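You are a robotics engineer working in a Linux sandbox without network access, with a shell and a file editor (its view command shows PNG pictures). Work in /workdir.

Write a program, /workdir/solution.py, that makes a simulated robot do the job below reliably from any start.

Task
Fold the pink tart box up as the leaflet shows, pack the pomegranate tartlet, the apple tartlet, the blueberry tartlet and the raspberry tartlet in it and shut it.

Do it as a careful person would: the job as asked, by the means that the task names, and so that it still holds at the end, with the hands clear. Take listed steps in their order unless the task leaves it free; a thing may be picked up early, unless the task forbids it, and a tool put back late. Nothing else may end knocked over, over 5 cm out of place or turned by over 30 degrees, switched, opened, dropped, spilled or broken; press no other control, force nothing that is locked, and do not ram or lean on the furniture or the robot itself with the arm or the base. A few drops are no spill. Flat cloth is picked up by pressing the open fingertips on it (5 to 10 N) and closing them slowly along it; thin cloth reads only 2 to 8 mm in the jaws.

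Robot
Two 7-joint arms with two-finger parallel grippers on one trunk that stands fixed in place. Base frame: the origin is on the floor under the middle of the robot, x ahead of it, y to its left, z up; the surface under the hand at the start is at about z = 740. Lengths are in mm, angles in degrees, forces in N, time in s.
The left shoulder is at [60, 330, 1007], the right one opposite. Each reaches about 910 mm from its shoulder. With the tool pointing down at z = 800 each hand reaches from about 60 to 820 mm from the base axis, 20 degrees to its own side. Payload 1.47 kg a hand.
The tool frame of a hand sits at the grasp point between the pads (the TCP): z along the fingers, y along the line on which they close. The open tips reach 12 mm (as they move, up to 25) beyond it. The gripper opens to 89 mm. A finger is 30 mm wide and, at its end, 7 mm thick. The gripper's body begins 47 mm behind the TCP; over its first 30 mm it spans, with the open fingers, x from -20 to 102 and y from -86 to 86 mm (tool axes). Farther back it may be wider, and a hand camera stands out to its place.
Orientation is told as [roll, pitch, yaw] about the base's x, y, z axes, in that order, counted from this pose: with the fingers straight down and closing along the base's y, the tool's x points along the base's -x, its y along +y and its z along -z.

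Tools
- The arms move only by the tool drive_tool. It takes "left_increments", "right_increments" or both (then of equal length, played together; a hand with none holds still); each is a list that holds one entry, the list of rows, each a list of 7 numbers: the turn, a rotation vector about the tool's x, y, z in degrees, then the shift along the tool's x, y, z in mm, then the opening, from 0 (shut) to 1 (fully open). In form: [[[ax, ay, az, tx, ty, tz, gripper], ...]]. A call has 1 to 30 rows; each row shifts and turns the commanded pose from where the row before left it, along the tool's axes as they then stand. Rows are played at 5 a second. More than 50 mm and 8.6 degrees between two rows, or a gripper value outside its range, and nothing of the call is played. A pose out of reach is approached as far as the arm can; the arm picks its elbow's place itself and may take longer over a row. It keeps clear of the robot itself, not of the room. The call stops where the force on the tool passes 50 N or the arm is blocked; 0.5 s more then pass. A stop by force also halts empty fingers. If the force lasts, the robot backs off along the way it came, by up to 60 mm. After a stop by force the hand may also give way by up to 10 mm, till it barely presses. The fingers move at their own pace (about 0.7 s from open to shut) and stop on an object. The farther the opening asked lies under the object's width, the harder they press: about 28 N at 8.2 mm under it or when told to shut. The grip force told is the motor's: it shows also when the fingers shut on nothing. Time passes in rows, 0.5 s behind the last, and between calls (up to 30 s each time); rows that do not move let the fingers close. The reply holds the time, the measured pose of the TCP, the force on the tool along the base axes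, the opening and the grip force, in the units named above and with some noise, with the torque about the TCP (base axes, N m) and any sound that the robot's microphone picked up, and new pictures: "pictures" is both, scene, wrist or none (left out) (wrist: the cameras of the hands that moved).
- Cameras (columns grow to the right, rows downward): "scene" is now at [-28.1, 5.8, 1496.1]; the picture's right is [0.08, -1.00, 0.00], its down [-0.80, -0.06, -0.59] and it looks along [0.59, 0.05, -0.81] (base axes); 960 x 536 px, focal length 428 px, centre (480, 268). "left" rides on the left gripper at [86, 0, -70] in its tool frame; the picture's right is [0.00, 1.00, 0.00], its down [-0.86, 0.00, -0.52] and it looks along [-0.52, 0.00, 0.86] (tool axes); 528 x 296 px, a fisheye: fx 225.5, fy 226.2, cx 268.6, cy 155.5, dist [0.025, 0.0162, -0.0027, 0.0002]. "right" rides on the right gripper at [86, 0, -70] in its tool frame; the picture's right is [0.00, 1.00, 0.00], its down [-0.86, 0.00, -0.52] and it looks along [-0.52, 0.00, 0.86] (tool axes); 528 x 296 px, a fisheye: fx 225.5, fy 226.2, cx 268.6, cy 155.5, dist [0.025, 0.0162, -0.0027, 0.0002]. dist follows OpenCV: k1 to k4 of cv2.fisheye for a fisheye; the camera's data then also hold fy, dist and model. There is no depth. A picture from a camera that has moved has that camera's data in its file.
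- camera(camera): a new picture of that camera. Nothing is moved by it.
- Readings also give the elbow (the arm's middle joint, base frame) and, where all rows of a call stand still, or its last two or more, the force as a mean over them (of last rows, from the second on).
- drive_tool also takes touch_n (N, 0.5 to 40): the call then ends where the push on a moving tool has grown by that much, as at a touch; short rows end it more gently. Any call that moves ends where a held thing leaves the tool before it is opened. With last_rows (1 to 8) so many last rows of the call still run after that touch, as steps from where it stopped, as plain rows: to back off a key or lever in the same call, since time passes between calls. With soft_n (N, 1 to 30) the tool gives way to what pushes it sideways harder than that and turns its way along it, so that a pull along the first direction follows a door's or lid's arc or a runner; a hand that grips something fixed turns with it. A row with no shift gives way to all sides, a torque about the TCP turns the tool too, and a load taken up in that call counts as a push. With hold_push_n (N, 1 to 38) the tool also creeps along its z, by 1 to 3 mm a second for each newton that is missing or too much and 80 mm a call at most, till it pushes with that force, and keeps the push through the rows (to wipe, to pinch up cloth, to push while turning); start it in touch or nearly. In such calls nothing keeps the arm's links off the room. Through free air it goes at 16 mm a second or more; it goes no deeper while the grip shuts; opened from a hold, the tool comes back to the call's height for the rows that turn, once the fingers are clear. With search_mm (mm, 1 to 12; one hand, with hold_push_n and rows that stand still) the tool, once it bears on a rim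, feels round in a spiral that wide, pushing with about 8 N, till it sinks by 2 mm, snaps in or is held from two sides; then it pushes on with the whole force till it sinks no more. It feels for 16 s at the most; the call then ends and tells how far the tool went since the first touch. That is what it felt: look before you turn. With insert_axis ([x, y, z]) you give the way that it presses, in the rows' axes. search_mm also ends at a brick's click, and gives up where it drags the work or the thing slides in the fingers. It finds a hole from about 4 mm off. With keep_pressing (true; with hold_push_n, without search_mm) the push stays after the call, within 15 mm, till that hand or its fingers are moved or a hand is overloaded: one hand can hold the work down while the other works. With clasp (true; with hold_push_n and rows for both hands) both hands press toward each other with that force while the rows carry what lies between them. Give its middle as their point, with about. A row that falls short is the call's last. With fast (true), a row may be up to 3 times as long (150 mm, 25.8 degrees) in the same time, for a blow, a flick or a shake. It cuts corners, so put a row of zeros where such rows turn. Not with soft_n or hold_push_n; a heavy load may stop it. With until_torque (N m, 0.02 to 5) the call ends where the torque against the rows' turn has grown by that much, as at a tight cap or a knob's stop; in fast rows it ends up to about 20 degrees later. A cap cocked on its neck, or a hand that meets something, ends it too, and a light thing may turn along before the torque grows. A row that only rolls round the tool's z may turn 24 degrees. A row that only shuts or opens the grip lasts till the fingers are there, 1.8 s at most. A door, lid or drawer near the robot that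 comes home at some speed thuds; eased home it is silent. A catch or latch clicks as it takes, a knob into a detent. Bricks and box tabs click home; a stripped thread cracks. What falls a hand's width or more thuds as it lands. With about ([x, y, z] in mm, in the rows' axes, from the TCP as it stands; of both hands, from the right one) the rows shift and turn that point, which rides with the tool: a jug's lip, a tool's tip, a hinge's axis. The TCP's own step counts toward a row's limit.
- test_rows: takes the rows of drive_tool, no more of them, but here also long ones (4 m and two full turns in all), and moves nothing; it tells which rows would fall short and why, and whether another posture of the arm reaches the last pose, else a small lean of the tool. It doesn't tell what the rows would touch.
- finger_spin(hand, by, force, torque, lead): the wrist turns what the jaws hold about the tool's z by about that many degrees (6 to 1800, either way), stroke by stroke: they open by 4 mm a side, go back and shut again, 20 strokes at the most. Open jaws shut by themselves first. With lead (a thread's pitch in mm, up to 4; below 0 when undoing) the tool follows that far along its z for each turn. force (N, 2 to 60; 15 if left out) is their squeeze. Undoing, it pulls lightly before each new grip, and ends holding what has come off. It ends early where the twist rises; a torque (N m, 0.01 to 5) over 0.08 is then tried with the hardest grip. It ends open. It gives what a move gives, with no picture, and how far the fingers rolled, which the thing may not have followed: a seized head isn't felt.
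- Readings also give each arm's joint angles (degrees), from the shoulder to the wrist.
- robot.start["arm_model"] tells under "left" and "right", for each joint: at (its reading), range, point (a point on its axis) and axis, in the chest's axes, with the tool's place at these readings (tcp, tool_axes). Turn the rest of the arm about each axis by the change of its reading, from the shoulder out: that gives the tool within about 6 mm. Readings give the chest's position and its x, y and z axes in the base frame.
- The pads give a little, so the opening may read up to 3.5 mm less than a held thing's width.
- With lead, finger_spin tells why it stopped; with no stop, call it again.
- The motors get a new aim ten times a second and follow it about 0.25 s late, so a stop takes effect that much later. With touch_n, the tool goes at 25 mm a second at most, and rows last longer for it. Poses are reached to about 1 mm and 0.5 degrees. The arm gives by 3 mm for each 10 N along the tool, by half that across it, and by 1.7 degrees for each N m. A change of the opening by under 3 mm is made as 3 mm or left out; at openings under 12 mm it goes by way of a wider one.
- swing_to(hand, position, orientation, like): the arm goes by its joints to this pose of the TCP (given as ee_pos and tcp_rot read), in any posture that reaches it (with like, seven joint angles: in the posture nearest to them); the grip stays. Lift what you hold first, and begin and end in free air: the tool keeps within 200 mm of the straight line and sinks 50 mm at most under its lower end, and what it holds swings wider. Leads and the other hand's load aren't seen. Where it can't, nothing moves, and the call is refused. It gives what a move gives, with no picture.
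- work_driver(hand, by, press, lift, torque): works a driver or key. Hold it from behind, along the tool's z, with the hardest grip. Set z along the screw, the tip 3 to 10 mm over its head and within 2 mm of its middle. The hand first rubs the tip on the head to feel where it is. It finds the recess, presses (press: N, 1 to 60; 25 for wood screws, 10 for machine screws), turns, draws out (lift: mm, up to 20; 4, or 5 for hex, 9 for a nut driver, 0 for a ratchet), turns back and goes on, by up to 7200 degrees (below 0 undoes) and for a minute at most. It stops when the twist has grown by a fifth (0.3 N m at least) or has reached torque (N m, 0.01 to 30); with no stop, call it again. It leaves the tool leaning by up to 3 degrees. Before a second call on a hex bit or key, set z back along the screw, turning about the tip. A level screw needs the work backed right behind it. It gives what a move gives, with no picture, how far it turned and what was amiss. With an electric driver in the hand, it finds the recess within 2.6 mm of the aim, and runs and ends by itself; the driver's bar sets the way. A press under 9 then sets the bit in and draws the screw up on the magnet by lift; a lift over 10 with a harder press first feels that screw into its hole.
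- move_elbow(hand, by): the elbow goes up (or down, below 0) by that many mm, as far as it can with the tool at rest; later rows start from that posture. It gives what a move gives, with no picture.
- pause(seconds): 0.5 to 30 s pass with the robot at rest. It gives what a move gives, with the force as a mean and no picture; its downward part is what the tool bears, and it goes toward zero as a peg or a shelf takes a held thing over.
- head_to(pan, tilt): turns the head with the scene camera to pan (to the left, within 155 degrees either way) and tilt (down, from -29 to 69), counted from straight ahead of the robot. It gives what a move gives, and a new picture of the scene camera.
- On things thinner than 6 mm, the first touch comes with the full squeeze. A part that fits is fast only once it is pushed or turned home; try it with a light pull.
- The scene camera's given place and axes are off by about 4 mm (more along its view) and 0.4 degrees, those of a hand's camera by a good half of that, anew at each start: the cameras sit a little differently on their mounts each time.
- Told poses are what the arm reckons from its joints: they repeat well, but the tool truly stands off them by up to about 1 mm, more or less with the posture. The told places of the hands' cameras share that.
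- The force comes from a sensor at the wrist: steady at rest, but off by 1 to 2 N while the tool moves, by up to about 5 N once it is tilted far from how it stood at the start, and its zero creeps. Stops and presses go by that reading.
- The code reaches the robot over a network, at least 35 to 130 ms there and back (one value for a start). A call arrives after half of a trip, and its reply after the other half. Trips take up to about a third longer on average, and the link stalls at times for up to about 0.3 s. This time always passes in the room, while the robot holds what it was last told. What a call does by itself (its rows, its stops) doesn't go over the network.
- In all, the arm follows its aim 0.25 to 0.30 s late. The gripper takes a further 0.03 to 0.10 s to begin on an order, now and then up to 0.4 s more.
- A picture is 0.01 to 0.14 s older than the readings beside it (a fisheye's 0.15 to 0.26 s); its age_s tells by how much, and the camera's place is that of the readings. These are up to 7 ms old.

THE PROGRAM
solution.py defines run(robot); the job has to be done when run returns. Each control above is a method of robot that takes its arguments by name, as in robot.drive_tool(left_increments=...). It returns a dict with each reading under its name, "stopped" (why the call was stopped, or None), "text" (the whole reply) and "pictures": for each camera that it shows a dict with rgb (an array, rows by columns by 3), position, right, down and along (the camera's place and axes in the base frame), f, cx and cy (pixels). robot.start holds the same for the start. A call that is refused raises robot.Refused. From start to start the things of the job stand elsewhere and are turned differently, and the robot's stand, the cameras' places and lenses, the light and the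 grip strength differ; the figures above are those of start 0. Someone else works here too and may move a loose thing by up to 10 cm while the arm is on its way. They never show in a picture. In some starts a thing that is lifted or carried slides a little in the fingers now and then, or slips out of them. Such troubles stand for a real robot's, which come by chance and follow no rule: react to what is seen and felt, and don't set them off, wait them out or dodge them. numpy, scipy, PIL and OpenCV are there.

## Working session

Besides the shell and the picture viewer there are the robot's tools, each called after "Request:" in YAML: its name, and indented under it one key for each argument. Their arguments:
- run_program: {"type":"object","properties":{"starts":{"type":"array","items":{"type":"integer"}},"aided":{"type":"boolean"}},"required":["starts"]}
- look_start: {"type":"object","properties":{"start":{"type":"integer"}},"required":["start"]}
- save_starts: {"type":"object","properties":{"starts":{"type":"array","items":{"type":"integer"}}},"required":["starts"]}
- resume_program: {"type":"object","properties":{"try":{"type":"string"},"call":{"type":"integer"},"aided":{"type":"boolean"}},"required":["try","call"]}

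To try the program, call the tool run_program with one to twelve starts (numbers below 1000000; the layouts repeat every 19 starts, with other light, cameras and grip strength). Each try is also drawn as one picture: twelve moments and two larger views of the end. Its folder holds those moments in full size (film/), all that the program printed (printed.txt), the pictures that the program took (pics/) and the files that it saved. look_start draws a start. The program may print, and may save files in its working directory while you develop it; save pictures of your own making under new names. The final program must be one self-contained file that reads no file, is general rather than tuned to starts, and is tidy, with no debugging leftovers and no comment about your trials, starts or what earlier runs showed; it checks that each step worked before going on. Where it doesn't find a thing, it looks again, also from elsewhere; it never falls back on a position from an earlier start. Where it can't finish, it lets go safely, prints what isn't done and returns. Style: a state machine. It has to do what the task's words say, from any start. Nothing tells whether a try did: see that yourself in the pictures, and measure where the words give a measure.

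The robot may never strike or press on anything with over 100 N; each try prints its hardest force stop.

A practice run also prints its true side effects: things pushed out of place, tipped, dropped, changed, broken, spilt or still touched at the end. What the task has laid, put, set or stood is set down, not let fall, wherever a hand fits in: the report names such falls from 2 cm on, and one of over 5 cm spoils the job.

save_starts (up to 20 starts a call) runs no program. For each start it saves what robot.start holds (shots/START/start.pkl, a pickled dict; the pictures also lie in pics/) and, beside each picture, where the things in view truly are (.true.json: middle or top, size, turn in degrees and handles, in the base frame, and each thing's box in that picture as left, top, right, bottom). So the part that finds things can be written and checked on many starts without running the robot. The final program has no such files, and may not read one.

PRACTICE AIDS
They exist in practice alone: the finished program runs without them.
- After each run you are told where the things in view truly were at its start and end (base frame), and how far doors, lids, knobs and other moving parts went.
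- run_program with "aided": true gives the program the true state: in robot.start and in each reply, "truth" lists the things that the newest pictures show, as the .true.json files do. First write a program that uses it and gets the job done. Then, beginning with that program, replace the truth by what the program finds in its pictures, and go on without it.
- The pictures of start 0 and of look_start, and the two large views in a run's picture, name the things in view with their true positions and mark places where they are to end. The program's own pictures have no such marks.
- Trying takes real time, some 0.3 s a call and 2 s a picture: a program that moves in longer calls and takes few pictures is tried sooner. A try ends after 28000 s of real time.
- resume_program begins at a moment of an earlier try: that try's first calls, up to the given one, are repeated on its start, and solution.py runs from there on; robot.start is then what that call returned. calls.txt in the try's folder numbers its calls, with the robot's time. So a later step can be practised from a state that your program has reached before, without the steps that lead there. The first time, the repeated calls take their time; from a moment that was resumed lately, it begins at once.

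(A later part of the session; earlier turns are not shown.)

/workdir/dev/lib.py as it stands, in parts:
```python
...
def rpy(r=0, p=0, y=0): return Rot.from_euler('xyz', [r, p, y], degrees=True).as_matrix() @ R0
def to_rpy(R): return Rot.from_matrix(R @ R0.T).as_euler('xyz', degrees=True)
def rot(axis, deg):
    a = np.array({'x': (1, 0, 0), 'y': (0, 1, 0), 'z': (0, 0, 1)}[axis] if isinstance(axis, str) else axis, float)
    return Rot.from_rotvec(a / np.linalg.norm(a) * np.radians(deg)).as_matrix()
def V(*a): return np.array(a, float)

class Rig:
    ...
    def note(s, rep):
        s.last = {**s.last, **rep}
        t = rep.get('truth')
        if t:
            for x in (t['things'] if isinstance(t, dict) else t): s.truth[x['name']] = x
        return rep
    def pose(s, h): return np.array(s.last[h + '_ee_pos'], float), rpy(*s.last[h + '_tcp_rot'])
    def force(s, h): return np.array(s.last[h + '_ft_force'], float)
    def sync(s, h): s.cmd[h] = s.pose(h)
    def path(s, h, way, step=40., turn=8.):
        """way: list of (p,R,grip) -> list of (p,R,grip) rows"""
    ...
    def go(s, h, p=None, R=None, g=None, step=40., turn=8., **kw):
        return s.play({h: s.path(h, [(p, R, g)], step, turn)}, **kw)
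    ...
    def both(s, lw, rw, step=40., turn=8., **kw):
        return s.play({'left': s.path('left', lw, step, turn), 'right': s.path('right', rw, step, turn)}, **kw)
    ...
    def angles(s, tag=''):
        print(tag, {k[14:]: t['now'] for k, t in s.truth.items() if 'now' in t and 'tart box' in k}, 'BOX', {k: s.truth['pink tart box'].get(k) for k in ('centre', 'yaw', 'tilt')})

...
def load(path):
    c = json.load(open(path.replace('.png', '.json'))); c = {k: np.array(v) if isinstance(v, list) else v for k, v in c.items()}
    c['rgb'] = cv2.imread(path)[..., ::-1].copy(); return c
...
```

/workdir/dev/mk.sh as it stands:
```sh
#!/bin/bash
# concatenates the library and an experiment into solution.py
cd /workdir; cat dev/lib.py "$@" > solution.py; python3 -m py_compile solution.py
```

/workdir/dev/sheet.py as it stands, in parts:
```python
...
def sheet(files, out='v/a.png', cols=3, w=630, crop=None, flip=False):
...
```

View /workdir/v/a.png

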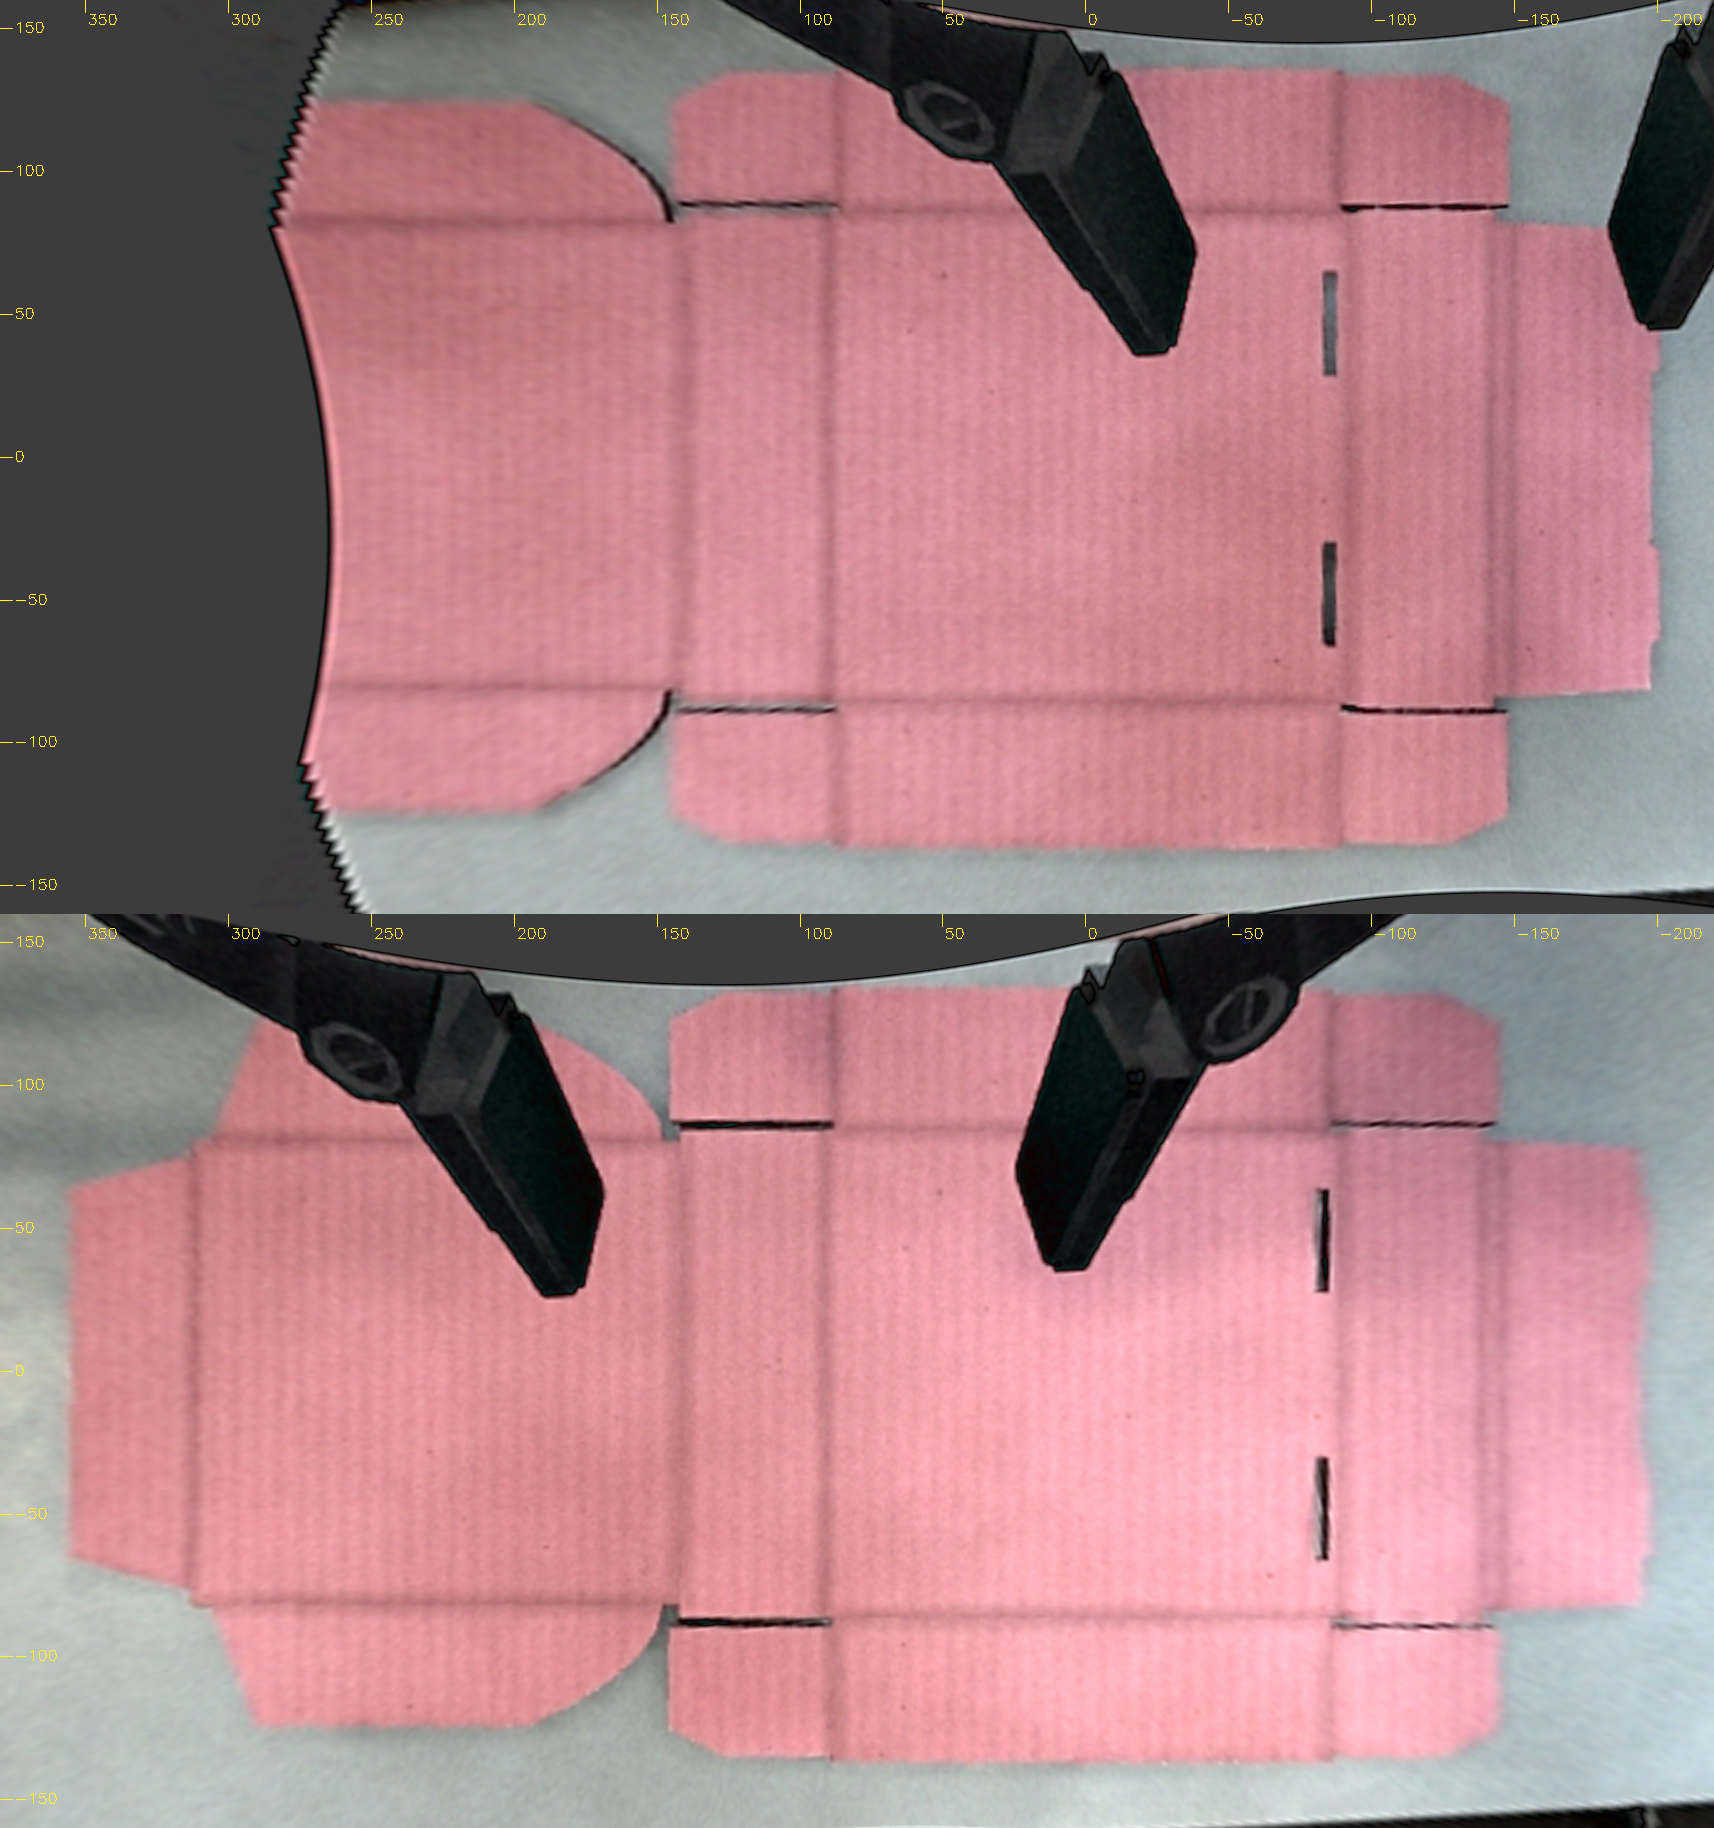

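View /workdir/v/b.png

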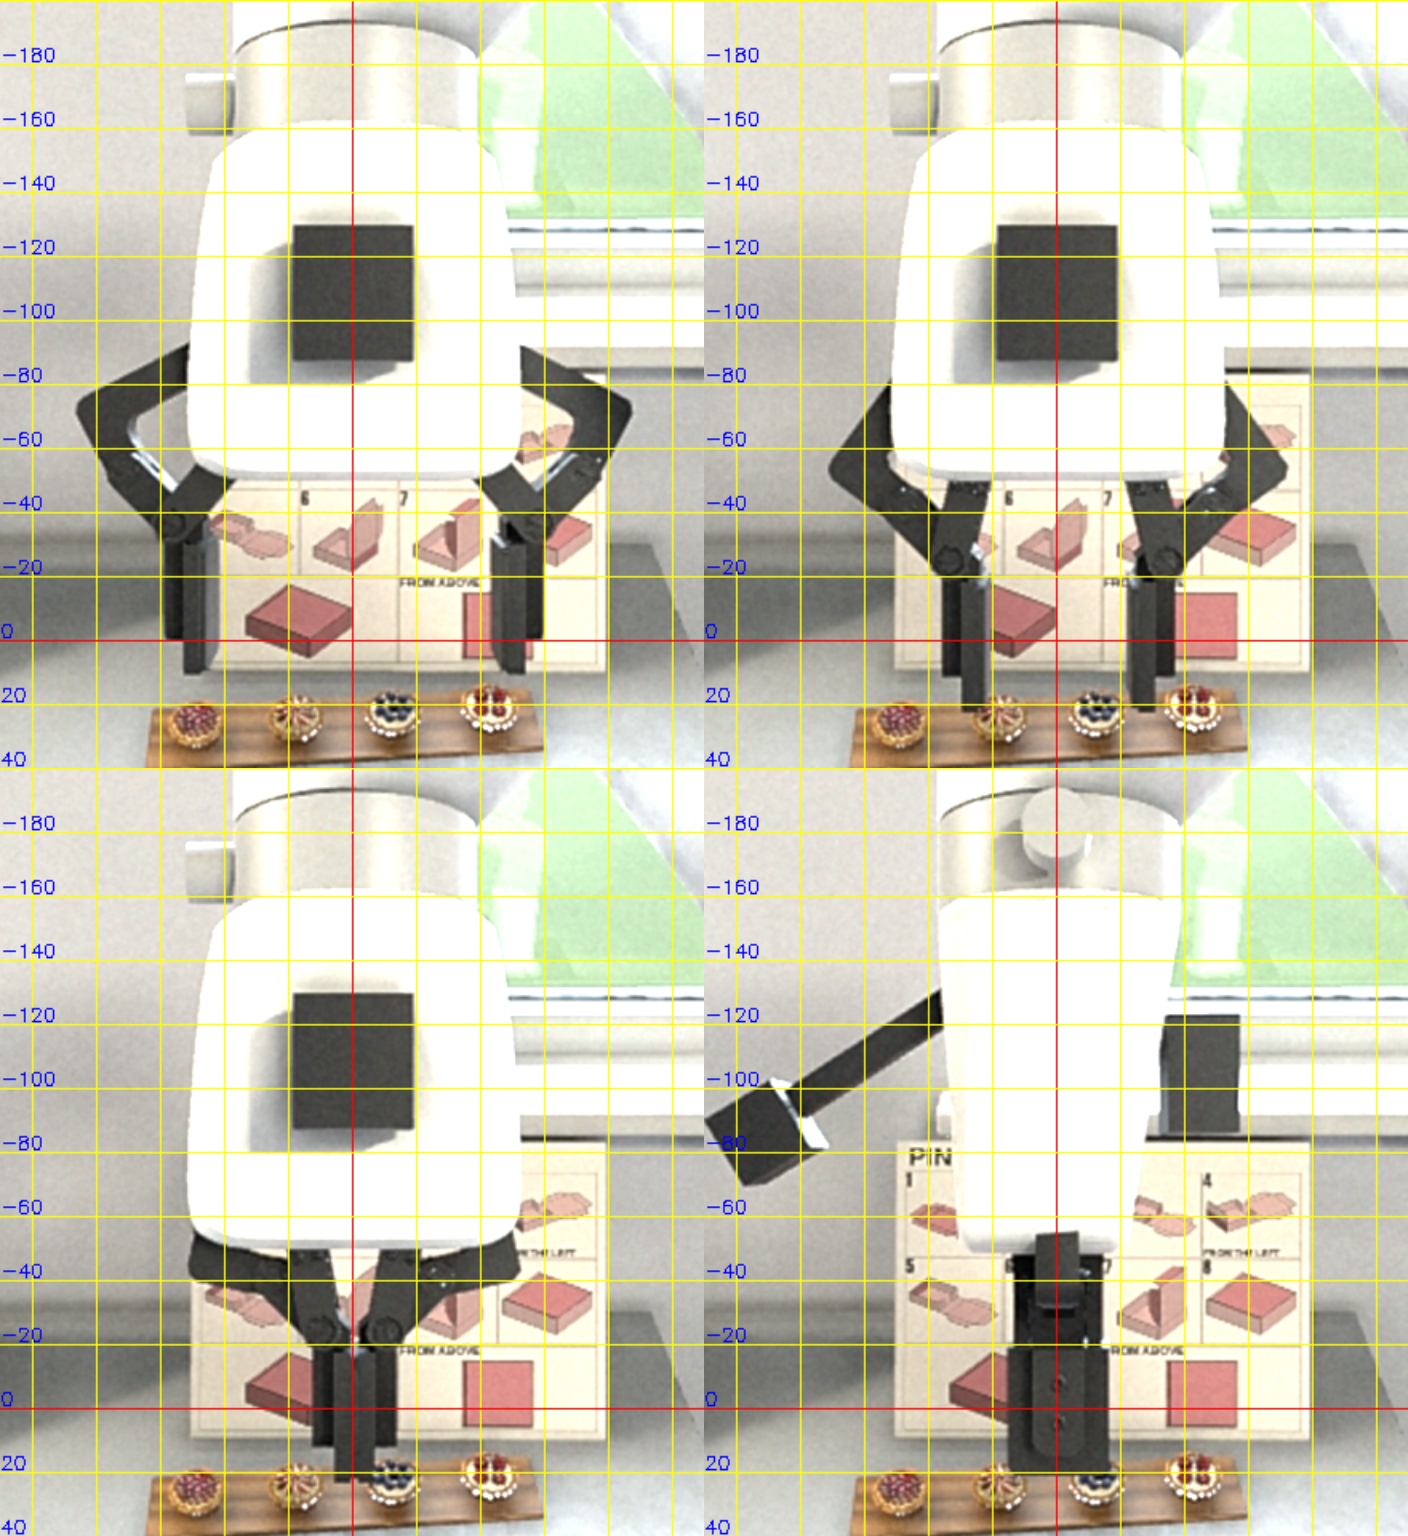

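```bash
cd /workdir
cat >> dev/lib.py <<'EOF'

class Kin:
    def __init__(s, start, h):
        m = start['arm_model'][h]; A = np.array(start['chest axes']).T; o = np.array(start['chest position'])
        s.q0 = np.array(m['at']); s.lim = np.array(m['range'])
        s.pt = np.array(m['point']) @ A.T + o; s.ax = np.array(m['axis']) @ A.T; s.ax /= np.linalg.norm(s.ax, axis=1)[:, None]
        s.p = A @ np.array(m['tcp']) + o; s.R = Rot.from_matrix(A @ np.array(m['tool_axes']).T).as_matrix()
    def fk(s, q):
        R, t = np.eye(3), np.zeros(3); P, A = [], []
        Rs = Rot.from_rotvec(s.ax * np.radians(q - s.q0)[:, None]).as_matrix()
        for i in range(7):
            P.append(R @ s.pt[i] + t); A.append(R @ s.ax[i])
            t = t + R @ (s.pt[i] - Rs[i] @ s.pt[i]); R = R @ Rs[i]
        return R @ s.p + t, R @ s.R, np.array(P), np.array(A)
    def ik(s, p, R, q, pull=None, n=80):
        q = np.array(q, float); pull = q.copy() if pull is None else np.array(pull, float)
        for it in range(n):
            p1, R1, P, A = s.fk(q)
            e = np.r_[(p - p1) / 300, Rot.from_matrix(R @ R1.T).as_rotvec()]
            J = np.vstack([np.cross(A, p1 - P).T / 300, A.T])
            Ji = J.T @ np.linalg.inv(J @ J.T + 1e-4 * np.eye(6))
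            z = np.radians(pull - q) * V(1, .3, 1, .1, .5, .1, 0) * (.3 if it < n - 15 else 0)
            d = Ji @ e + z - Ji @ (J @ z); d *= min(1, .3 / (np.abs(d).max() + 1e-9))
            q = q + np.degrees(d); q[6] = (q[6] + 180) % 360 - 180; q[:6] = np.clip(q[:6], s.lim[:6, 0], s.lim[:6, 1])
        return q, np.linalg.norm(e)

def tipz(o): return 12 + np.sqrt(55**2 - (o / 2 - 9)**2) - 42.04
def frame(z, x):
    z = np.array(z, float) / np.linalg.norm(z); x = np.array(x, float) - z * (z @ x); x /= np.linalg.norm(x)
    return np.column_stack([x, np.cross(z, x), z])
def swing(g, h, p, R, like=None):
    k = Kin(g.r.start if 'arm_model' in g.r.start else START, h)
    az = np.degrees(np.arctan2(p[1] - k.pt[0][1], p[0] - k.pt[0][0])) * k.ax[0][2]
    q, e = k.ik(p, R, like or [az - 15, 20, 15, 110, 0, 60, 0])
    rep = g.note(g.r.swing_to(hand=h, position=[float(v) for v in p], orientation=[float(v) for v in to_rpy(R)], like=[float(v) for v in q]))
    g.sync(h); g.cmd[h] = (np.array(p, float), R)
    print('swing', h, 't=%.1f' % rep['clock'], q, round(e, 4), '->', rep[h + '_joint angles'], g.pose(h)[0], rep['stopped'])
    return rep
EOF
cat > dev/t2.py <<'EOF'
import sys; sys.path.insert(0,'dev')
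from lib import *
st=pickle.load(open('shots/0/start.pkl','rb'))
for h,sg in (('left',1),('right',-1)):
    k=Kin(st,h)
    for s in (3,7,11,17):
        d=pickle.load(open(f'shots/{s}/start.pkl','rb')); p,R,_,_=k.fk(np.array(d[h+'_joint angles'])); print(h,p-d[h+'_ee_pos'],to_rpy(R))
    for p in (V(430,sg*200,1000),V(470,-86,780),V(330,-86,780),V(620,-86,780),V(450,-300,780),V(450,300,780)):
      for yaw in (0,90,180,270):
        az = np.degrees(np.arctan2(p[1] - k.pt[0][1], p[0] - k.pt[0][0])) * k.ax[0][2]
        q,e=k.ik(p,rpy(0,0,yaw),[az-15,20,15,110,0,60,0]); print(h,p,yaw,q,round(e,4),k.fk(q)[2][3])
EOF
python3 dev/t2.py
```

```text
left [0.3 0.4 0.7] [-0.  -0.1  0.1]
left [ 0.1 -0.1  0.5] [0.  0.  0.1]
left [-0.4 -0.1 -0.4] [-0.   0.1  0.1]
left [ 0.4 -0.   0.8] [-0.1 -0.2 -0. ]
left [ 430.  200. 1000.] 0 [   4.4  -16.5   13.5  127.9    4.1   68.1 -164.2] 0.0 [  24.8  320.5 1302.7]
left [ 430.  200. 1000.] 90 [  4.4 -16.5  13.5 128.    4.1  68.1 -74.2] 0.0 [  24.8  320.5 1302.7]
left [ 430.  200. 1000.] 180 [  4.4 -16.5  13.5 128.    4.1  68.1  15.8] 0.0 [  24.7  320.5 1302.7]
left [ 430.  200. 1000.] 270 [  4.4 -16.5  13.5 128.    4.1  68.1 105.8] 0.0 [  24.8  320.5 1302.7]
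left [470. -86. 780.] 0 [  34.1   36.2   13.1   99.8  -10.8   45.3 -127.7] 0.0 [ 230.6  200.4 1213.6]
left [470. -86. 780.] 90 [ 34.   36.2  13.1  99.8 -10.8  45.3 -37.7] 0.0 [ 230.6  200.5 1213.7]
left [470. -86. 780.] 180 [ 34.1  36.1  13.1  99.8 -10.8  45.3  52.4] 0.0 [ 230.6  200.5 1213.7]
left [470. -86. 780.] 270 [ 34.1  36.2  13.1  99.8 -10.9  45.3 142.4] 0.0 [ 230.6  200.4 1213.6]
left [330. -86. 780.] 0 [  43.5   22.4   13.7  122.4   -8.8   36.1 -116.8] 0.0 [ 166.6  211.9 1258.6]
left [330. -86. 780.] 90 [ 43.5  22.4  13.7 122.4  -8.8  36.1 -26.8] 0.0 [ 166.6  211.9 1258.7]
left [330. -86. 780.] 180 [ 43.5  22.4  13.7 122.4  -8.8  36.1  63.2] 0.0 [ 166.6  211.9 1258.7]
left [330. -86. 780.] 270 [ 43.5  22.4  13.7 122.4  -8.8  36.1 153.3] 0.0 [ 166.6  211.9 1258.6]
left [620. -86. 780.] 0 [  30.3   60.7   12.2   55.8  -11.8   64.5 -138.5] 0.0 [ 296.5  178.9 1105.8]
left [620. -86. 780.] 90 [ 30.3  60.7  12.2  55.8 -11.8  64.5 -48.5] 0.0 [ 296.5  179.  1105.8]
left [620. -86. 780.] 180 [ 30.3  60.7  12.2  55.9 -11.8  64.5  41.5] 0.0 [ 296.5  179.  1105.9]
left [620. -86. 780.] 270 [ 30.3  60.7  12.2  55.8 -11.8  64.5 131.5] 0.0 [ 296.5  178.9 1105.8]
left [ 450. -300.  780.] 0 [  58.3   87.1    0.3    6.5   -0.3   86.  -121.8] 0.0528 [215.   78.9 969.8]
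left [ 450. -300.  780.] 90 [ 58.3  86.9   0.7   6.9  -0.7  86.  -31.7] 0.0533 [214.7  78.6 970.9]
left [ 450. -300.  780.] 180 [57.8 83.9  4.9 12.4 -5.  83.7 58.8] 0.058 [214.1  76.4 986.6]
left [ 450. -300.  780.] 270 [ 58.3  86.8   0.7   6.9  -0.7  86.  148.3] 0.0534 [214.7  78.5 971. ]
left [450. 300. 780.] 0 [ -10.6    6.8   14.6  145.3   -3.6   28.2 -172.9] 0.0 [ 145.7  332.8 1292.2]
left [450. 300. 780.] 90 [-10.6   6.8  14.6 145.3  -3.6  28.2 -82.9] 0.0 [ 145.7  332.8 1292.2]
left [450. 300. 780.] 180 [-10.6   6.8  14.6 145.3  -3.6  28.2   7.1] 0.0 [ 145.7  332.8 1292.2]
left [450. 300. 780.] 270 [-10.6   6.8  14.6 145.3  -3.6  28.2  97.1] 0.0 [ 145.7  332.8 1292.2]
right [-0.2 -0.4  0.1] [-0.   0.  -0.1]
right [0.2 0.4 0.3] [-0.  -0.1  0.1]
right [0.3 0.2 0.2] [-0.  -0.   0.1]
right [-0.6  0.5 -0. ] [-0.1  0.   0.1]
right [ 430. -200. 1000.] 0 [   4.3  -16.5   13.5  128.     4.1   68.1 -164.2] 0.0 [  24.7 -320.3 1302.6]
right [ 430. -200. 1000.] 90 [  4.3 -16.5  13.5 128.    4.1  68.1 105.8] 0.0 [  24.8 -320.3 1302.7]
right [ 430. -200. 1000.] 180 [  4.3 -16.5  13.5 128.    4.1  68.1  15.8] 0.0 [  24.9 -320.3 1302.7]
right [ 430. -200. 1000.] 270 [  4.3 -16.5  13.5 128.    4.1  68.1 -74.2] 0.0 [  24.8 -320.3 1302.7]
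right [470. -86. 780.] 0 [  16.8   19.6   13.8  126.8   -8.1   34.4 -143.4] 0.0 [ 196.3 -275.5 1266.2]
right [470. -86. 780.] 90 [ 16.8  19.6  13.8 126.8  -8.1  34.4 126.6] 0.0 [ 196.4 -275.5 1266.2]
right [470. -86. 780.] 180 [ 16.8  19.6  13.8 126.8  -8.1  34.4  36.6] 0.0 [ 196.4 -275.5 1266.2]
right [470. -86. 780.] 270 [ 16.8  19.6  13.8 126.8  -8.1  34.4 -53.4] 0.0 [ 196.4 -275.5 1266.2]
right [330. -86. 780.] 0 [  27.     2.4   14.9  150.9   -1.4   26.8 -136.9] 0.0 [ 110.2 -289.2 1297.8]
right [330. -86. 780.] 90 [ 27.    2.4  14.9 150.9  -1.4  26.8 133.1] 0.0 [ 110.2 -289.2 1297.8]
right [330. -86. 780.] 180 [ 27.    2.5  14.9 150.9  -1.4  26.8  43.1] 0.0 [ 110.3 -289.2 1297.8]
right [330. -86. 780.] 270 [ 27.    2.4  14.9 150.9  -1.4  26.8 -46.9] 0.0 [ 110.3 -289.1 1297.8]
right [620. -86. 780.] 0 [  13.    40.7   12.9   91.9  -11.2   48.7 -149.7] 0.0 [ 281.5 -266.7 1195.9]
right [620. -86. 780.] 90 [ 13.   40.7  12.9  91.8 -11.2  48.7 120.3] 0.0 [ 281.5 -266.7 1195.8]
right [620. -86. 780.] 180 [ 13.   40.7  12.9  91.8 -11.2  48.7  30.3] 0.0 [ 281.5 -266.7 1195.8]
right [620. -86. 780.] 270 [ 13.   40.7  12.9  91.8 -11.2  48.7 -59.7] 0.0 [ 281.5 -266.6 1195.8]
right [ 450. -300.  780.] 0 [ -10.7    6.7   14.6  145.4   -3.6   28.2 -173. ] 0.0 [ 145.8 -332.6 1292.3]
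right [ 450. -300.  780.] 90 [-10.7   6.7  14.6 145.3  -3.6  28.2  97. ] 0.0 [ 145.9 -332.6 1292.2]
right [ 450. -300.  780.] 180 [-10.7   6.7  14.6 145.3  -3.6  28.2   7. ] 0.0 [ 145.9 -332.6 1292.2]
right [ 450. -300.  780.] 270 [-10.7   6.7  14.6 145.3  -3.6  28.2 -83. ] 0.0 [ 145.9 -332.6 1292.2]
right [450. 300. 780.] 0 [  58.2   86.9    0.1    6.7   -0.1   86.  -121.8] 0.0521 [215.3 -78.5 970.4]
right [450. 300. 780.] 90 [ 58.2  86.7   0.7   7.1  -0.7  85.9 148.2] 0.0526 [215.  -78.2 971.6]
right [450. 300. 780.] 180 [57.8 83.8  4.7 12.4 -4.8 83.7 58.8] 0.0574 [214.4 -76.2 986.6]
right [450. 300. 780.] 270 [ 58.3  86.8   0.3   6.9  -0.3  86.  -31.8] 0.0527 [215.2 -78.4 970.9]
```

```bash
cd /workdir; cat >> dev/lib.py <<'EOF'

class Box:
    def __init__(s, x, y, yaw, z=740.): s.o = V(x, y, z); s.R = rot('z', yaw); s.yaw = yaw
    def p(s, *a): return s.o + s.R @ np.array(a if len(a) == 3 else a[0], float)
    def inv(s, p): return s.R.T @ (np.array(p) - s.o)
    def at(s, tip, R, o=0., off=(0, 0, 0)):
        """TCP pose that puts the point `off` (tool axes, from the middle of the fingertips) at tip (box frame)."""
        Q = s.R @ R
        return s.p(tip) - Q @ (V(*off) + V(0, 0, tipz(o))), Q, o / 88.9
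def true_box(g):
    T = g.truth; b = T['pink tart box']; c = V(*b['centre']); yaw = b['yaw']
    return Box(c[0], c[1], yaw)
def tool(cam, *tilts):
    """fingers down, camera toward the box direction `cam` (degrees from +X), then turns about box axes."""
    R = frame((0, 0, -1), (np.cos(np.radians(cam)), np.sin(np.radians(cam)), 0))
    for a, d in tilts: R = rot(a, d) @ R
    return R
def tip_of(g, B, h):
    p, R = g.pose(h); return B.inv(p + R[:, 2] * tipz(g.last[h + '_opening']))
def report(g, B, h, tag=''):
    print(tag, h[0], 'tip', tip_of(g, B, h), 'F', B.R.T @ g.force(h), 'o', g.last[h + '_opening'], g.last['stopped'] or '')
EOF
cat > dev/e2.py <<'EOF'
def run(robot):
    g = Rig(robot); B = Box(473, -86, -3)
    RL = tool(90, ('x', -25)); RR = tool(-90)
    g.both([(None, None, 0)], [(None, None, 0)])
    swing(g, 'left', *B.at((-30, 200, 200), RL)[:2])
    swing(g, 'right', *B.at((-150, -100, 200), RR)[:2])
    g.both([B.at((-50, 60, 25), RL)], [B.at((-155, -50, 15), RR)], pictures='both')
    g.go('left', *B.at((-50, 60, 0), RL), step=2, touch_n=3); report(g, B, 'left')
    g.go('left', hold_push_n=12, keep_pressing=True); report(g, B, 'left')
    g.go('right', *B.at((-155, -50, -4), RR), step=1, touch_n=2); report(g, B, 'right')
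    z = tip_of(g, B, 'right')[2]
    for dz in (0.3, .3, .3):
        z += dz; g.go('right', *B.at((-155, -50, z), RR), quiet=True); report(g, B, 'right')
    g.go('right', *B.at((-138, -50, z), RR), step=.6, touch_n=3, pictures='both'); report(g, B, 'right'); report(g, B, 'left')
    x = tip_of(g, B, 'right')[0]
    g.angles()
    r = -86.6 - (x + 6.5) - .5
    for a in (2, 5, 10, 15, 20, 30):
        g.go('right', *B.at((-86.6 - r * np.cos(np.radians(a)) - 6.5, -50, z + r * np.sin(np.radians(a))), RR), step=2, pictures='both', quiet=True); report(g, B, 'right', a); report(g, B, 'left'); g.angles()
EOF
dev/mk.sh dev/e2.py
```

```text
(no output)
```

Request:
run_program:
  starts: [0]
  aided: true

```text
start 0: the program ran to its end; ended at 38 s after 17 calls; force stops 0; side effects: tart box is still touched; picture: runs/004_start0/film.png
truly, at the start (base frame, mm): pink tart box middle [473.0, -86.0, 741.0], turned -3.0 degrees; pomegranate tartlet middle [685.0, 151.0, 761.0], turned -86.0 degrees; pink tart box inside top [473.0, -84.0, 743.0], turned -3.0 degrees; apple tartlet middle [692.0, 59.0, 761.0], turned -46.0 degrees; blueberry tartlet middle [699.0, -32.0, 761.0], turned -6.0 degrees; raspberry tartlet middle [706.0, -124.0, 761.0], turned 34.0 degrees; pink tart box left lid wing middle [383.0, 152.0, 741.0], turned to 0.0 degrees (shut 90.0, open 0.0); pink tart box lid middle [485.0, 143.0, 741.0], turned to 0.0 degrees (shut 90.0, open 0.0); pink tart box lid flap middle [491.0, 251.0, 741.0], turned to 0.0 degrees (shut 90.0, open 0.0); pink tart box back wall middle [479.0, 31.0, 741.0], turned to -0.0 degrees (shut 90.0, open 0.0); pink tart box left back ear middle [367.0, 37.0, 741.0], turned to 0.0 degrees (shut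 90.0, open 0.0); lolly stick middle [570.0, 360.0, 795.0], turned -90.0 degrees; pink tart box front wall middle [466.0, -203.0, 741.0], turned to -0.0 degrees (shut 90.0, open 0.0); pink tart box wall top middle [465.0, -232.0, 741.0], turned to -0.0 degrees (shut 90.0, open 0.0); pink tart box left front ear middle [354.0, -197.0, 741.0], turned to -0.0 degrees (shut 90.0, open 0.0); pink tart box right lid wing middle [587.0, 141.0, 741.0], turned to 0.0 degrees (shut 90.0, open 0.0)
truly, at the end (base frame, mm): pink tart box middle [475.0, -89.0, 741.0], turned -3.0 degrees; pomegranate tartlet middle [685.0, 151.0, 761.0], turned -86.0 degrees; pink tart box inside top [475.0, -87.0, 743.0], turned -3.0 degrees; apple tartlet middle [692.0, 59.0, 761.0], turned -46.0 degrees; blueberry tartlet middle [699.0, -32.0, 761.0], turned -6.0 degrees; raspberry tartlet middle [706.0, -124.0, 761.0], turned 34.0 degrees; pink tart box left side middle [363.0, -83.0, 741.0], turned to 0.0 degrees (shut 90.0, open 0.0); pink tart box back wall middle [481.0, 28.0, 741.0], turned to 0.0 degrees (shut 90.0, open 0.0); pink tart box left back ear middle [369.0, 34.0, 742.0], turned to 0.0 degrees (shut 90.0, open 0.0); pink tart box left front ear middle [357.0, -200.0, 742.0], turned to 0.0 degrees (shut 90.0, open 0.0); pink tart box front wall middle [469.0, -206.0, 742.0], turned to -0.0 degrees (shut 90.0, open 0.0); pink tart box lid middle [486.0, 140.0, 742.0], turned to -0.0 degrees (shut 90.0, open 0.0); pink tart box right back ear middle [592.0, 22.0, 742.0], turned to 0.0 degrees (shut 90.0, open 0.0); pink tart box left lid wing middle [384.0, 149.0, 742.0], turned to 0.0 degrees (shut 90.0, open 0.0); pink tart box wall top middle [467.0, -235.0, 742.0], turned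 to -0.0 degrees (shut 90.0, open 0.0); pink tart box right side middle [587.0, -94.0, 742.0], turned to 0.0 degrees (shut 90.0, open 0.0)
truly, parts that move: pink tart box left lid wing turns from 90 (shut) to 0 (open) degrees: 0 at the start, 0 to 0 on the way, 0 at the end; pink tart box lid turns from 90 (shut) to 0 (open) degrees: 0 at the start, 0 to 0 on the way, -0 at the end; pink tart box lid flap turns from 90 (shut) to 0 (open) degrees: 0 at the start, 0 to 0 on the way, 0 at the end; pink tart box back wall turns from 90 (shut) to 0 (open) degrees: -0 at the start, -0 to -0 on the way, 0 at the end; pink tart box left back ear turns from 90 (shut) to 0 (open) degrees: 0 at the start, 0 to 0 on the way, 0 at the end; pink tart box front wall turns from 90 (shut) to 0 (open) degrees: -0 at the start, -0 to -0 on the way, -0 at the end; pink tart box wall top turns from 90 (shut) to 0 (open) degrees: -0 at the start, -0 to -0 on the way, -0 at the end; pink tart box left front ear turns from 90 (shut) to 0 (open) degrees: -0 at the start, -0 to -0 on the way, 0 at the end
88.0, 741.0], 'yaw': -3.0, 'tilt': 0}
2 r tip [-141.8  -50.9    2.1] F [-1.  -0.4  1.4] o 0.0 
 l tip [-47.7  57.5   9.8] F [-1.2  2.9 11. ] o 0.0 
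 {'left lid wing': 0.0, 'lid': -0.0, 'lid flap': 0.0, 'back wall': 0.0, 'left back ear': 0.0, 'front wall': -0.0, 'wall top': -0.0, 'left front ear': 0.0, 'right lid wing': 0.0, 'right back ear': 0.0, 'left side': -0.0, 'right side': 0.0} BOX {'centre': [474.0, -88.0, 741.0], 'yaw': -3.0, 'tilt': 0}
5 r tip [-141.4  -50.7    3.9] F [0.  0.  0.1] o 0.0 
 l tip [-47.8  57.5   9.8] F [-0.8  2.8 10.7] o 0.0 
 {'left lid wing': 0.0, 'lid': -0.0, 'lid flap': 0.0, 'back wall': 0.0, 'left back ear': 0.0, 'front wall': -0.0, 'wall top': -0.0, 'left front ear': 0.0, 'right lid wing': 0.0, 'right back ear': 0.0, 'left side': 0.0, 'right side': 0.0} BOX {'centre': [474.0, -88.0, 741.0], 'yaw': -3.0, 'tilt': 0}
10 r tip [-140.9  -50.8    8.7] F [ 0.1 -0.1  0. ] o 0.0 
 l tip [-47.7  57.4   9.8] F [-0.8  2.6 10.9] o 0.0 
 {'left lid wing': 0.0, 'lid': -0.0, 'lid flap': 0.0, 'back wall': 0.0, 'left back ear': 0.0, 'front wall': -0.0, 'wall top': -0.0, 'left front ear': 0.0, 'right lid wing': 0.0, 'right back ear': 0.0, 'left side': 0.0, 'right side': 0.0} BOX {'centre': [474.0, -88.0, 741.0], 'yaw': -3.0, 'tilt': 0}
15 r tip [-139.9  -50.3   12.1] F [ 0.  -0.2  0.1] o 0.0 
 l tip [-47.6  57.3   9.8] F [-1.1  2.8 11.1] o 0.0 
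 {'left lid wing': 0.0, 'lid': -0.0, 'lid flap': 0.0, 'back wall': 0.0, 'left back ear': 0.0, 'front wall': -0.0, 'wall top': -0.0, 'left front ear': 0.0, 'right lid wing': 0.0, 'right back ear': 0.0, 'left side': 0.0, 'right side': 0.0} BOX {'centre': [474.0, -88.0, 741.0], 'yaw': -3.0, 'tilt': 0}
20 r tip [-138.4  -50.3   17.1] F [-0.2 -0.2 -0.2] o 0.0 
 l tip [-47.6  57.2   9.8] F [-1.9  3.7 12.8] o 0.0 
 {'left lid wing': 0.0, 'lid': -0.0, 'lid flap': 0.0, 'back wall': 0.0, 'left back ear': 0.0, 'front wall': -0.0, 'wall top': -0.0, 'left front ear': 0.0, 'right lid wing': 0.0, 'right back ear': 0.0, 'left side': 0.0, 'right side': 0.0} BOX {'centre': [475.0, -89.0, 741.0], 'yaw': -3.0, 'tilt': 0}
30 r tip [-134.4  -50.6   24.3] F [-0.   0.1  0. ] o 0.0 
 l tip [-47.5  57.1   9.8] F [-1.3  2.8 11.1] o 0.0 
 {'left lid wing': 0.0, 'lid': -0.0, 'lid flap': 0.0, 'back wall': 0.0, 'left back ear': 0.0, 'front wall': -0.0, 'wall top': -0.0, 'left front ear': 0.0, 'right lid wing': 0.0, 'right back ear': 0.0, 'left side': 0.0, 'right side': 0.0} BOX {'centre': [475.0, -89.0, 741.0], 'yaw': -3.0, 'tilt': 0}
```

```bash
cd /workdir; cat > dev/p.sh <<'EOF'
#!/bin/bash
cd /workdir; d=$(ls -d runs/${1}* | tail -1); echo $d; cut -c1-${2:-260} $d/printed.txt
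EOF
chmod +x dev/p.sh; dev/p.sh "" 400; python3 dev/sheet.py -s=-6: -c 2 -w 800
```

```text
runs/004_start0
   l t=1.4 at [ 431.8  167.4 1025.5] [ 0.  -0.1  0. ] err [ 0.2  0.  -0.1] F [0. 0. 0.] o 0.0 18.9  
   r t=1.4 at [ 415.4 -204.7 1057.7] [-0.1  0.   0. ] err [ 0.1 -0.4  0. ] F [ 0.   0.  -0.1] o 0.0 22.4  
swing left t=6.9 [  8.6  -8.7   8.2 130.8  31.3  55.8  86.3] 0.0 -> [10.6, -8.7, 6.2, 130.9, 31.0, 55.7, 86.7] [453.6 125.4 961.5] None
swing right t=12.7 [ 16.7 -35.   11.9 148.    7.4  66.6 116.6] 0.0 -> [15.5, -35.2, 13.2, 148.1, 8.0, 66.5, 116.0] [ 317.9 -177.8  964.2] None
   l t=14.6 at [427.2 -13.5 787. ] [ -0.2 -25.  -92.9] err [ 0.5 -0.3  0.1] F [0.8 0.2 0.1] o 0.0 19.2  
   r t=14.6 at [ 315.5 -127.6  779.5] [-0.  -0.2 87.1] err [-0.1  0.2  0.3] F [0.2 0.  0.1] o 0.0 22.7  
   l t=17.2 at [427.3 -13.1 771.9] [ -0.2 -25.  -92.9] err [ 0.6  0.1 10. ] F [0.5 0.1 0.2] o 0.0 22.1 stopped in row 10 (left hand): the force on the tool changed by as much as was asked; the commanded pose now lies on the row's line, as far along as the tool got 
 l tip [-49.5  60.2  10. ] F [0.5 0.1 0.2] o 0.0 stopped in row 10 (left hand): the force on the tool changed by as much as was asked; the commanded pose now lies on the row's line, as far along as the tool got
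   l t=18.0 at [428.1 -14.5 771.6] [  0.  -24.9 -92.9] err [ 0.8 -1.4 -0.3] F [0.  2.7 6.9] o 0.0 22.4  
 l tip [-48.6  58.9   9.6] F [-0.1  2.7  6.9] o 0.0 
   r t=22.1 at [ 315.  -127.2  764.4] [ 0.  -0.2 87.2] err [-0.6  0.6  4.2] F [-0.2 -0.2  0.1] o 0.0 22.2 stopped in row 17 (right hand): the force on the tool changed by as much as was asked; the commanded pose now lies on the row's line, as far along as the tool got 
 r tip [-155.6  -49.3    0.2] F [-0.2 -0.2  0.1] o 0.0 stopped in row 17 (right hand): the force on the tool changed by as much as was asked; the commanded pose now lies on the row's line, as far along as the tool got
 r tip [-154.7  -50.     0.2] F [-0.2 -0.2 -0.1] o 0.0 
 r tip [-154.8  -49.9    0.2] F [-0.2 -0.1  0. ] o 0.0 
 r tip [-154.9  -49.9    1.5] F [ 0.  -0.3  0. ] o 0.0 
   r t=30.2 at [ 329.  -128.3  766.1] [-0.1 -0.2 87.2] err [-3.6  0.4  0.8] F [ 0.4 -0.6  1.2] o 0.0 22.1 stopped in row 25 (right hand): the force on the tool changed by as much as was asked; the commanded pose now lies on the row's line, as far along as the tool got 
 r tip [-141.5  -49.7    1.9] F [ 0.4 -0.6  1.2] o 0.0 stopped in row 25 (right hand): the force on the tool changed by as much as was asked; the commanded pose now lies on the row's line, as far along as the tool got
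 l tip [-47.7  57.5   9.7] F [-1.8  3.5 13.1] o 0.0 stopped in row 25 (right hand): the force on the tool changed by as much as was asked; the commanded pose now lies on the row's line, as far along as the tool got
 {'left lid wing': 0.0, 'lid': -0.0, 'lid flap': 0.0, 'back wall': 0.0, 'left back ear': 0.0, 'front wall': -0.0, 'wall top': -0.0, 'left front ear': 0.0, 'right lid wing': 0.0, 'right back ear': 0.0, 'left side': -0.0, 'right side': 0.0} BOX {'centre': [474.0, -88.0, 741.0], 'yaw': -3.0, 'tilt': 0}
2 r tip [-141.8  -50.9    2.1] F [-1.  -0.4  1.4] o 0.0 
 l tip [-47.7  57.5   9.8] F [-1.2  2.9 11. ] o 0.0 
 {'left lid wing': 0.0, 'lid': -0.0, 'lid flap': 0.0, 'back wall': 0.0, 'left back ear': 0.0, 'front wall': -0.0, 'wall top': -0.0, 'left front ear': 0.0, 'right lid wing': 0.0, 'right back ear': 0.0, 'left side': -0.0, 'right side': 0.0} BOX {'centre': [474.0, -88.0, 741.0], 'yaw': -3.0, 'tilt': 0}
5 r tip [-141.4  -50.7    3.9] F [0.  0.  0.1] o 0.0 
 l tip [-47.8  57.5   9.8] F [-0.8  2.8 10.7] o 0.0 
 {'left lid wing': 0.0, 'lid': -0.0, 'lid flap': 0.0, 'back wall': 0.0, 'left back ear': 0.0, 'front wall': -0.0, 'wall top': -0.0, 'left front ear': 0.0, 'right lid wing': 0.0, 'right back ear': 0.0, 'left side': 0.0, 'right side': 0.0} BOX {'centre': [474.0, -88.0, 741.0], 'yaw': -3.0, 'tilt': 0}
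10 r tip [-140.9  -50.8    8.7] F [ 0.1 -0.1  0. ] o 0.0 
 l tip [-47.7  57.4   9.8] F [-0.8  2.6 10.9] o 0.0 
 {'left lid wing': 0.0, 'lid': -0.0, 'lid flap': 0.0, 'back wall': 0.0, 'left back ear': 0.0, 'front wall': -0.0, 'wall top': -0.0, 'left front ear': 0.0, 'right lid wing': 0.0, 'right back ear': 0.0, 'left side': 0.0, 'right side': 0.0} BOX {'centre': [474.0, -88.0, 741.0], 'yaw': -3.0, 'tilt': 0}
15 r tip [-139.9  -50.3   12.1] F [ 0.  -0.2  0.1] o 0.0 
 l tip [-47.6  57.3   9.8] F [-1.1  2.8 11.1] o 0.0 
 {'left lid wing': 0.0, 'lid': -0.0, 'lid flap': 0.0, 'back wall': 0.0, 'left back ear': 0.0, 'front wall': -0.0, 'wall top': -0.0, 'left front ear': 0.0, 'right lid wing': 0.0, 'right back ear': 0.0, 'left side': 0.0, 'right side': 0.0} BOX {'centre': [474.0, -88.0, 741.0], 'yaw': -3.0, 'tilt': 0}
20 r tip [-138.4  -50.3   17.1] F [-0.2 -0.2 -0.2] o 0.0 
 l tip [-47.6  57.2   9.8] F [-1.9  3.7 12.8] o 0.0 
 {'left lid wing': 0.0, 'lid': -0.0, 'lid flap': 0.0, 'back wall': 0.0, 'left back ear': 0.0, 'front wall': -0.0, 'wall top': -0.0, 'left front ear': 0.0, 'right lid wing': 0.0, 'right back ear': 0.0, 'left side': 0.0, 'right side': 0.0} BOX {'centre': [475.0, -89.0, 741.0], 'yaw': -3.0, 'tilt': 0}
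30 r tip [-134.4  -50.6   24.3] F [-0.   0.1  0. ] o 0.0 
 l tip [-47.5  57.1   9.8] F [-1.3  2.8 11.1] o 0.0 
 {'left lid wing': 0.0, 'lid': -0.0, 'lid flap': 0.0, 'back wall': 0.0, 'left back ear': 0.0, 'front wall': -0.0, 'wall top': -0.0, 'left front ear': 0.0, 'right lid wing': 0.0, 'right back ear': 0.0, 'left side': 0.0, 'right side': 0.0} BOX {'centre': [475.0, -89.0, 741.0], 'yaw': -3.0, 'tilt': 0}
runs/004_start0 ['018_right', '018_scene', '019_right', '019_scene', '020_right', '020_scene']
```

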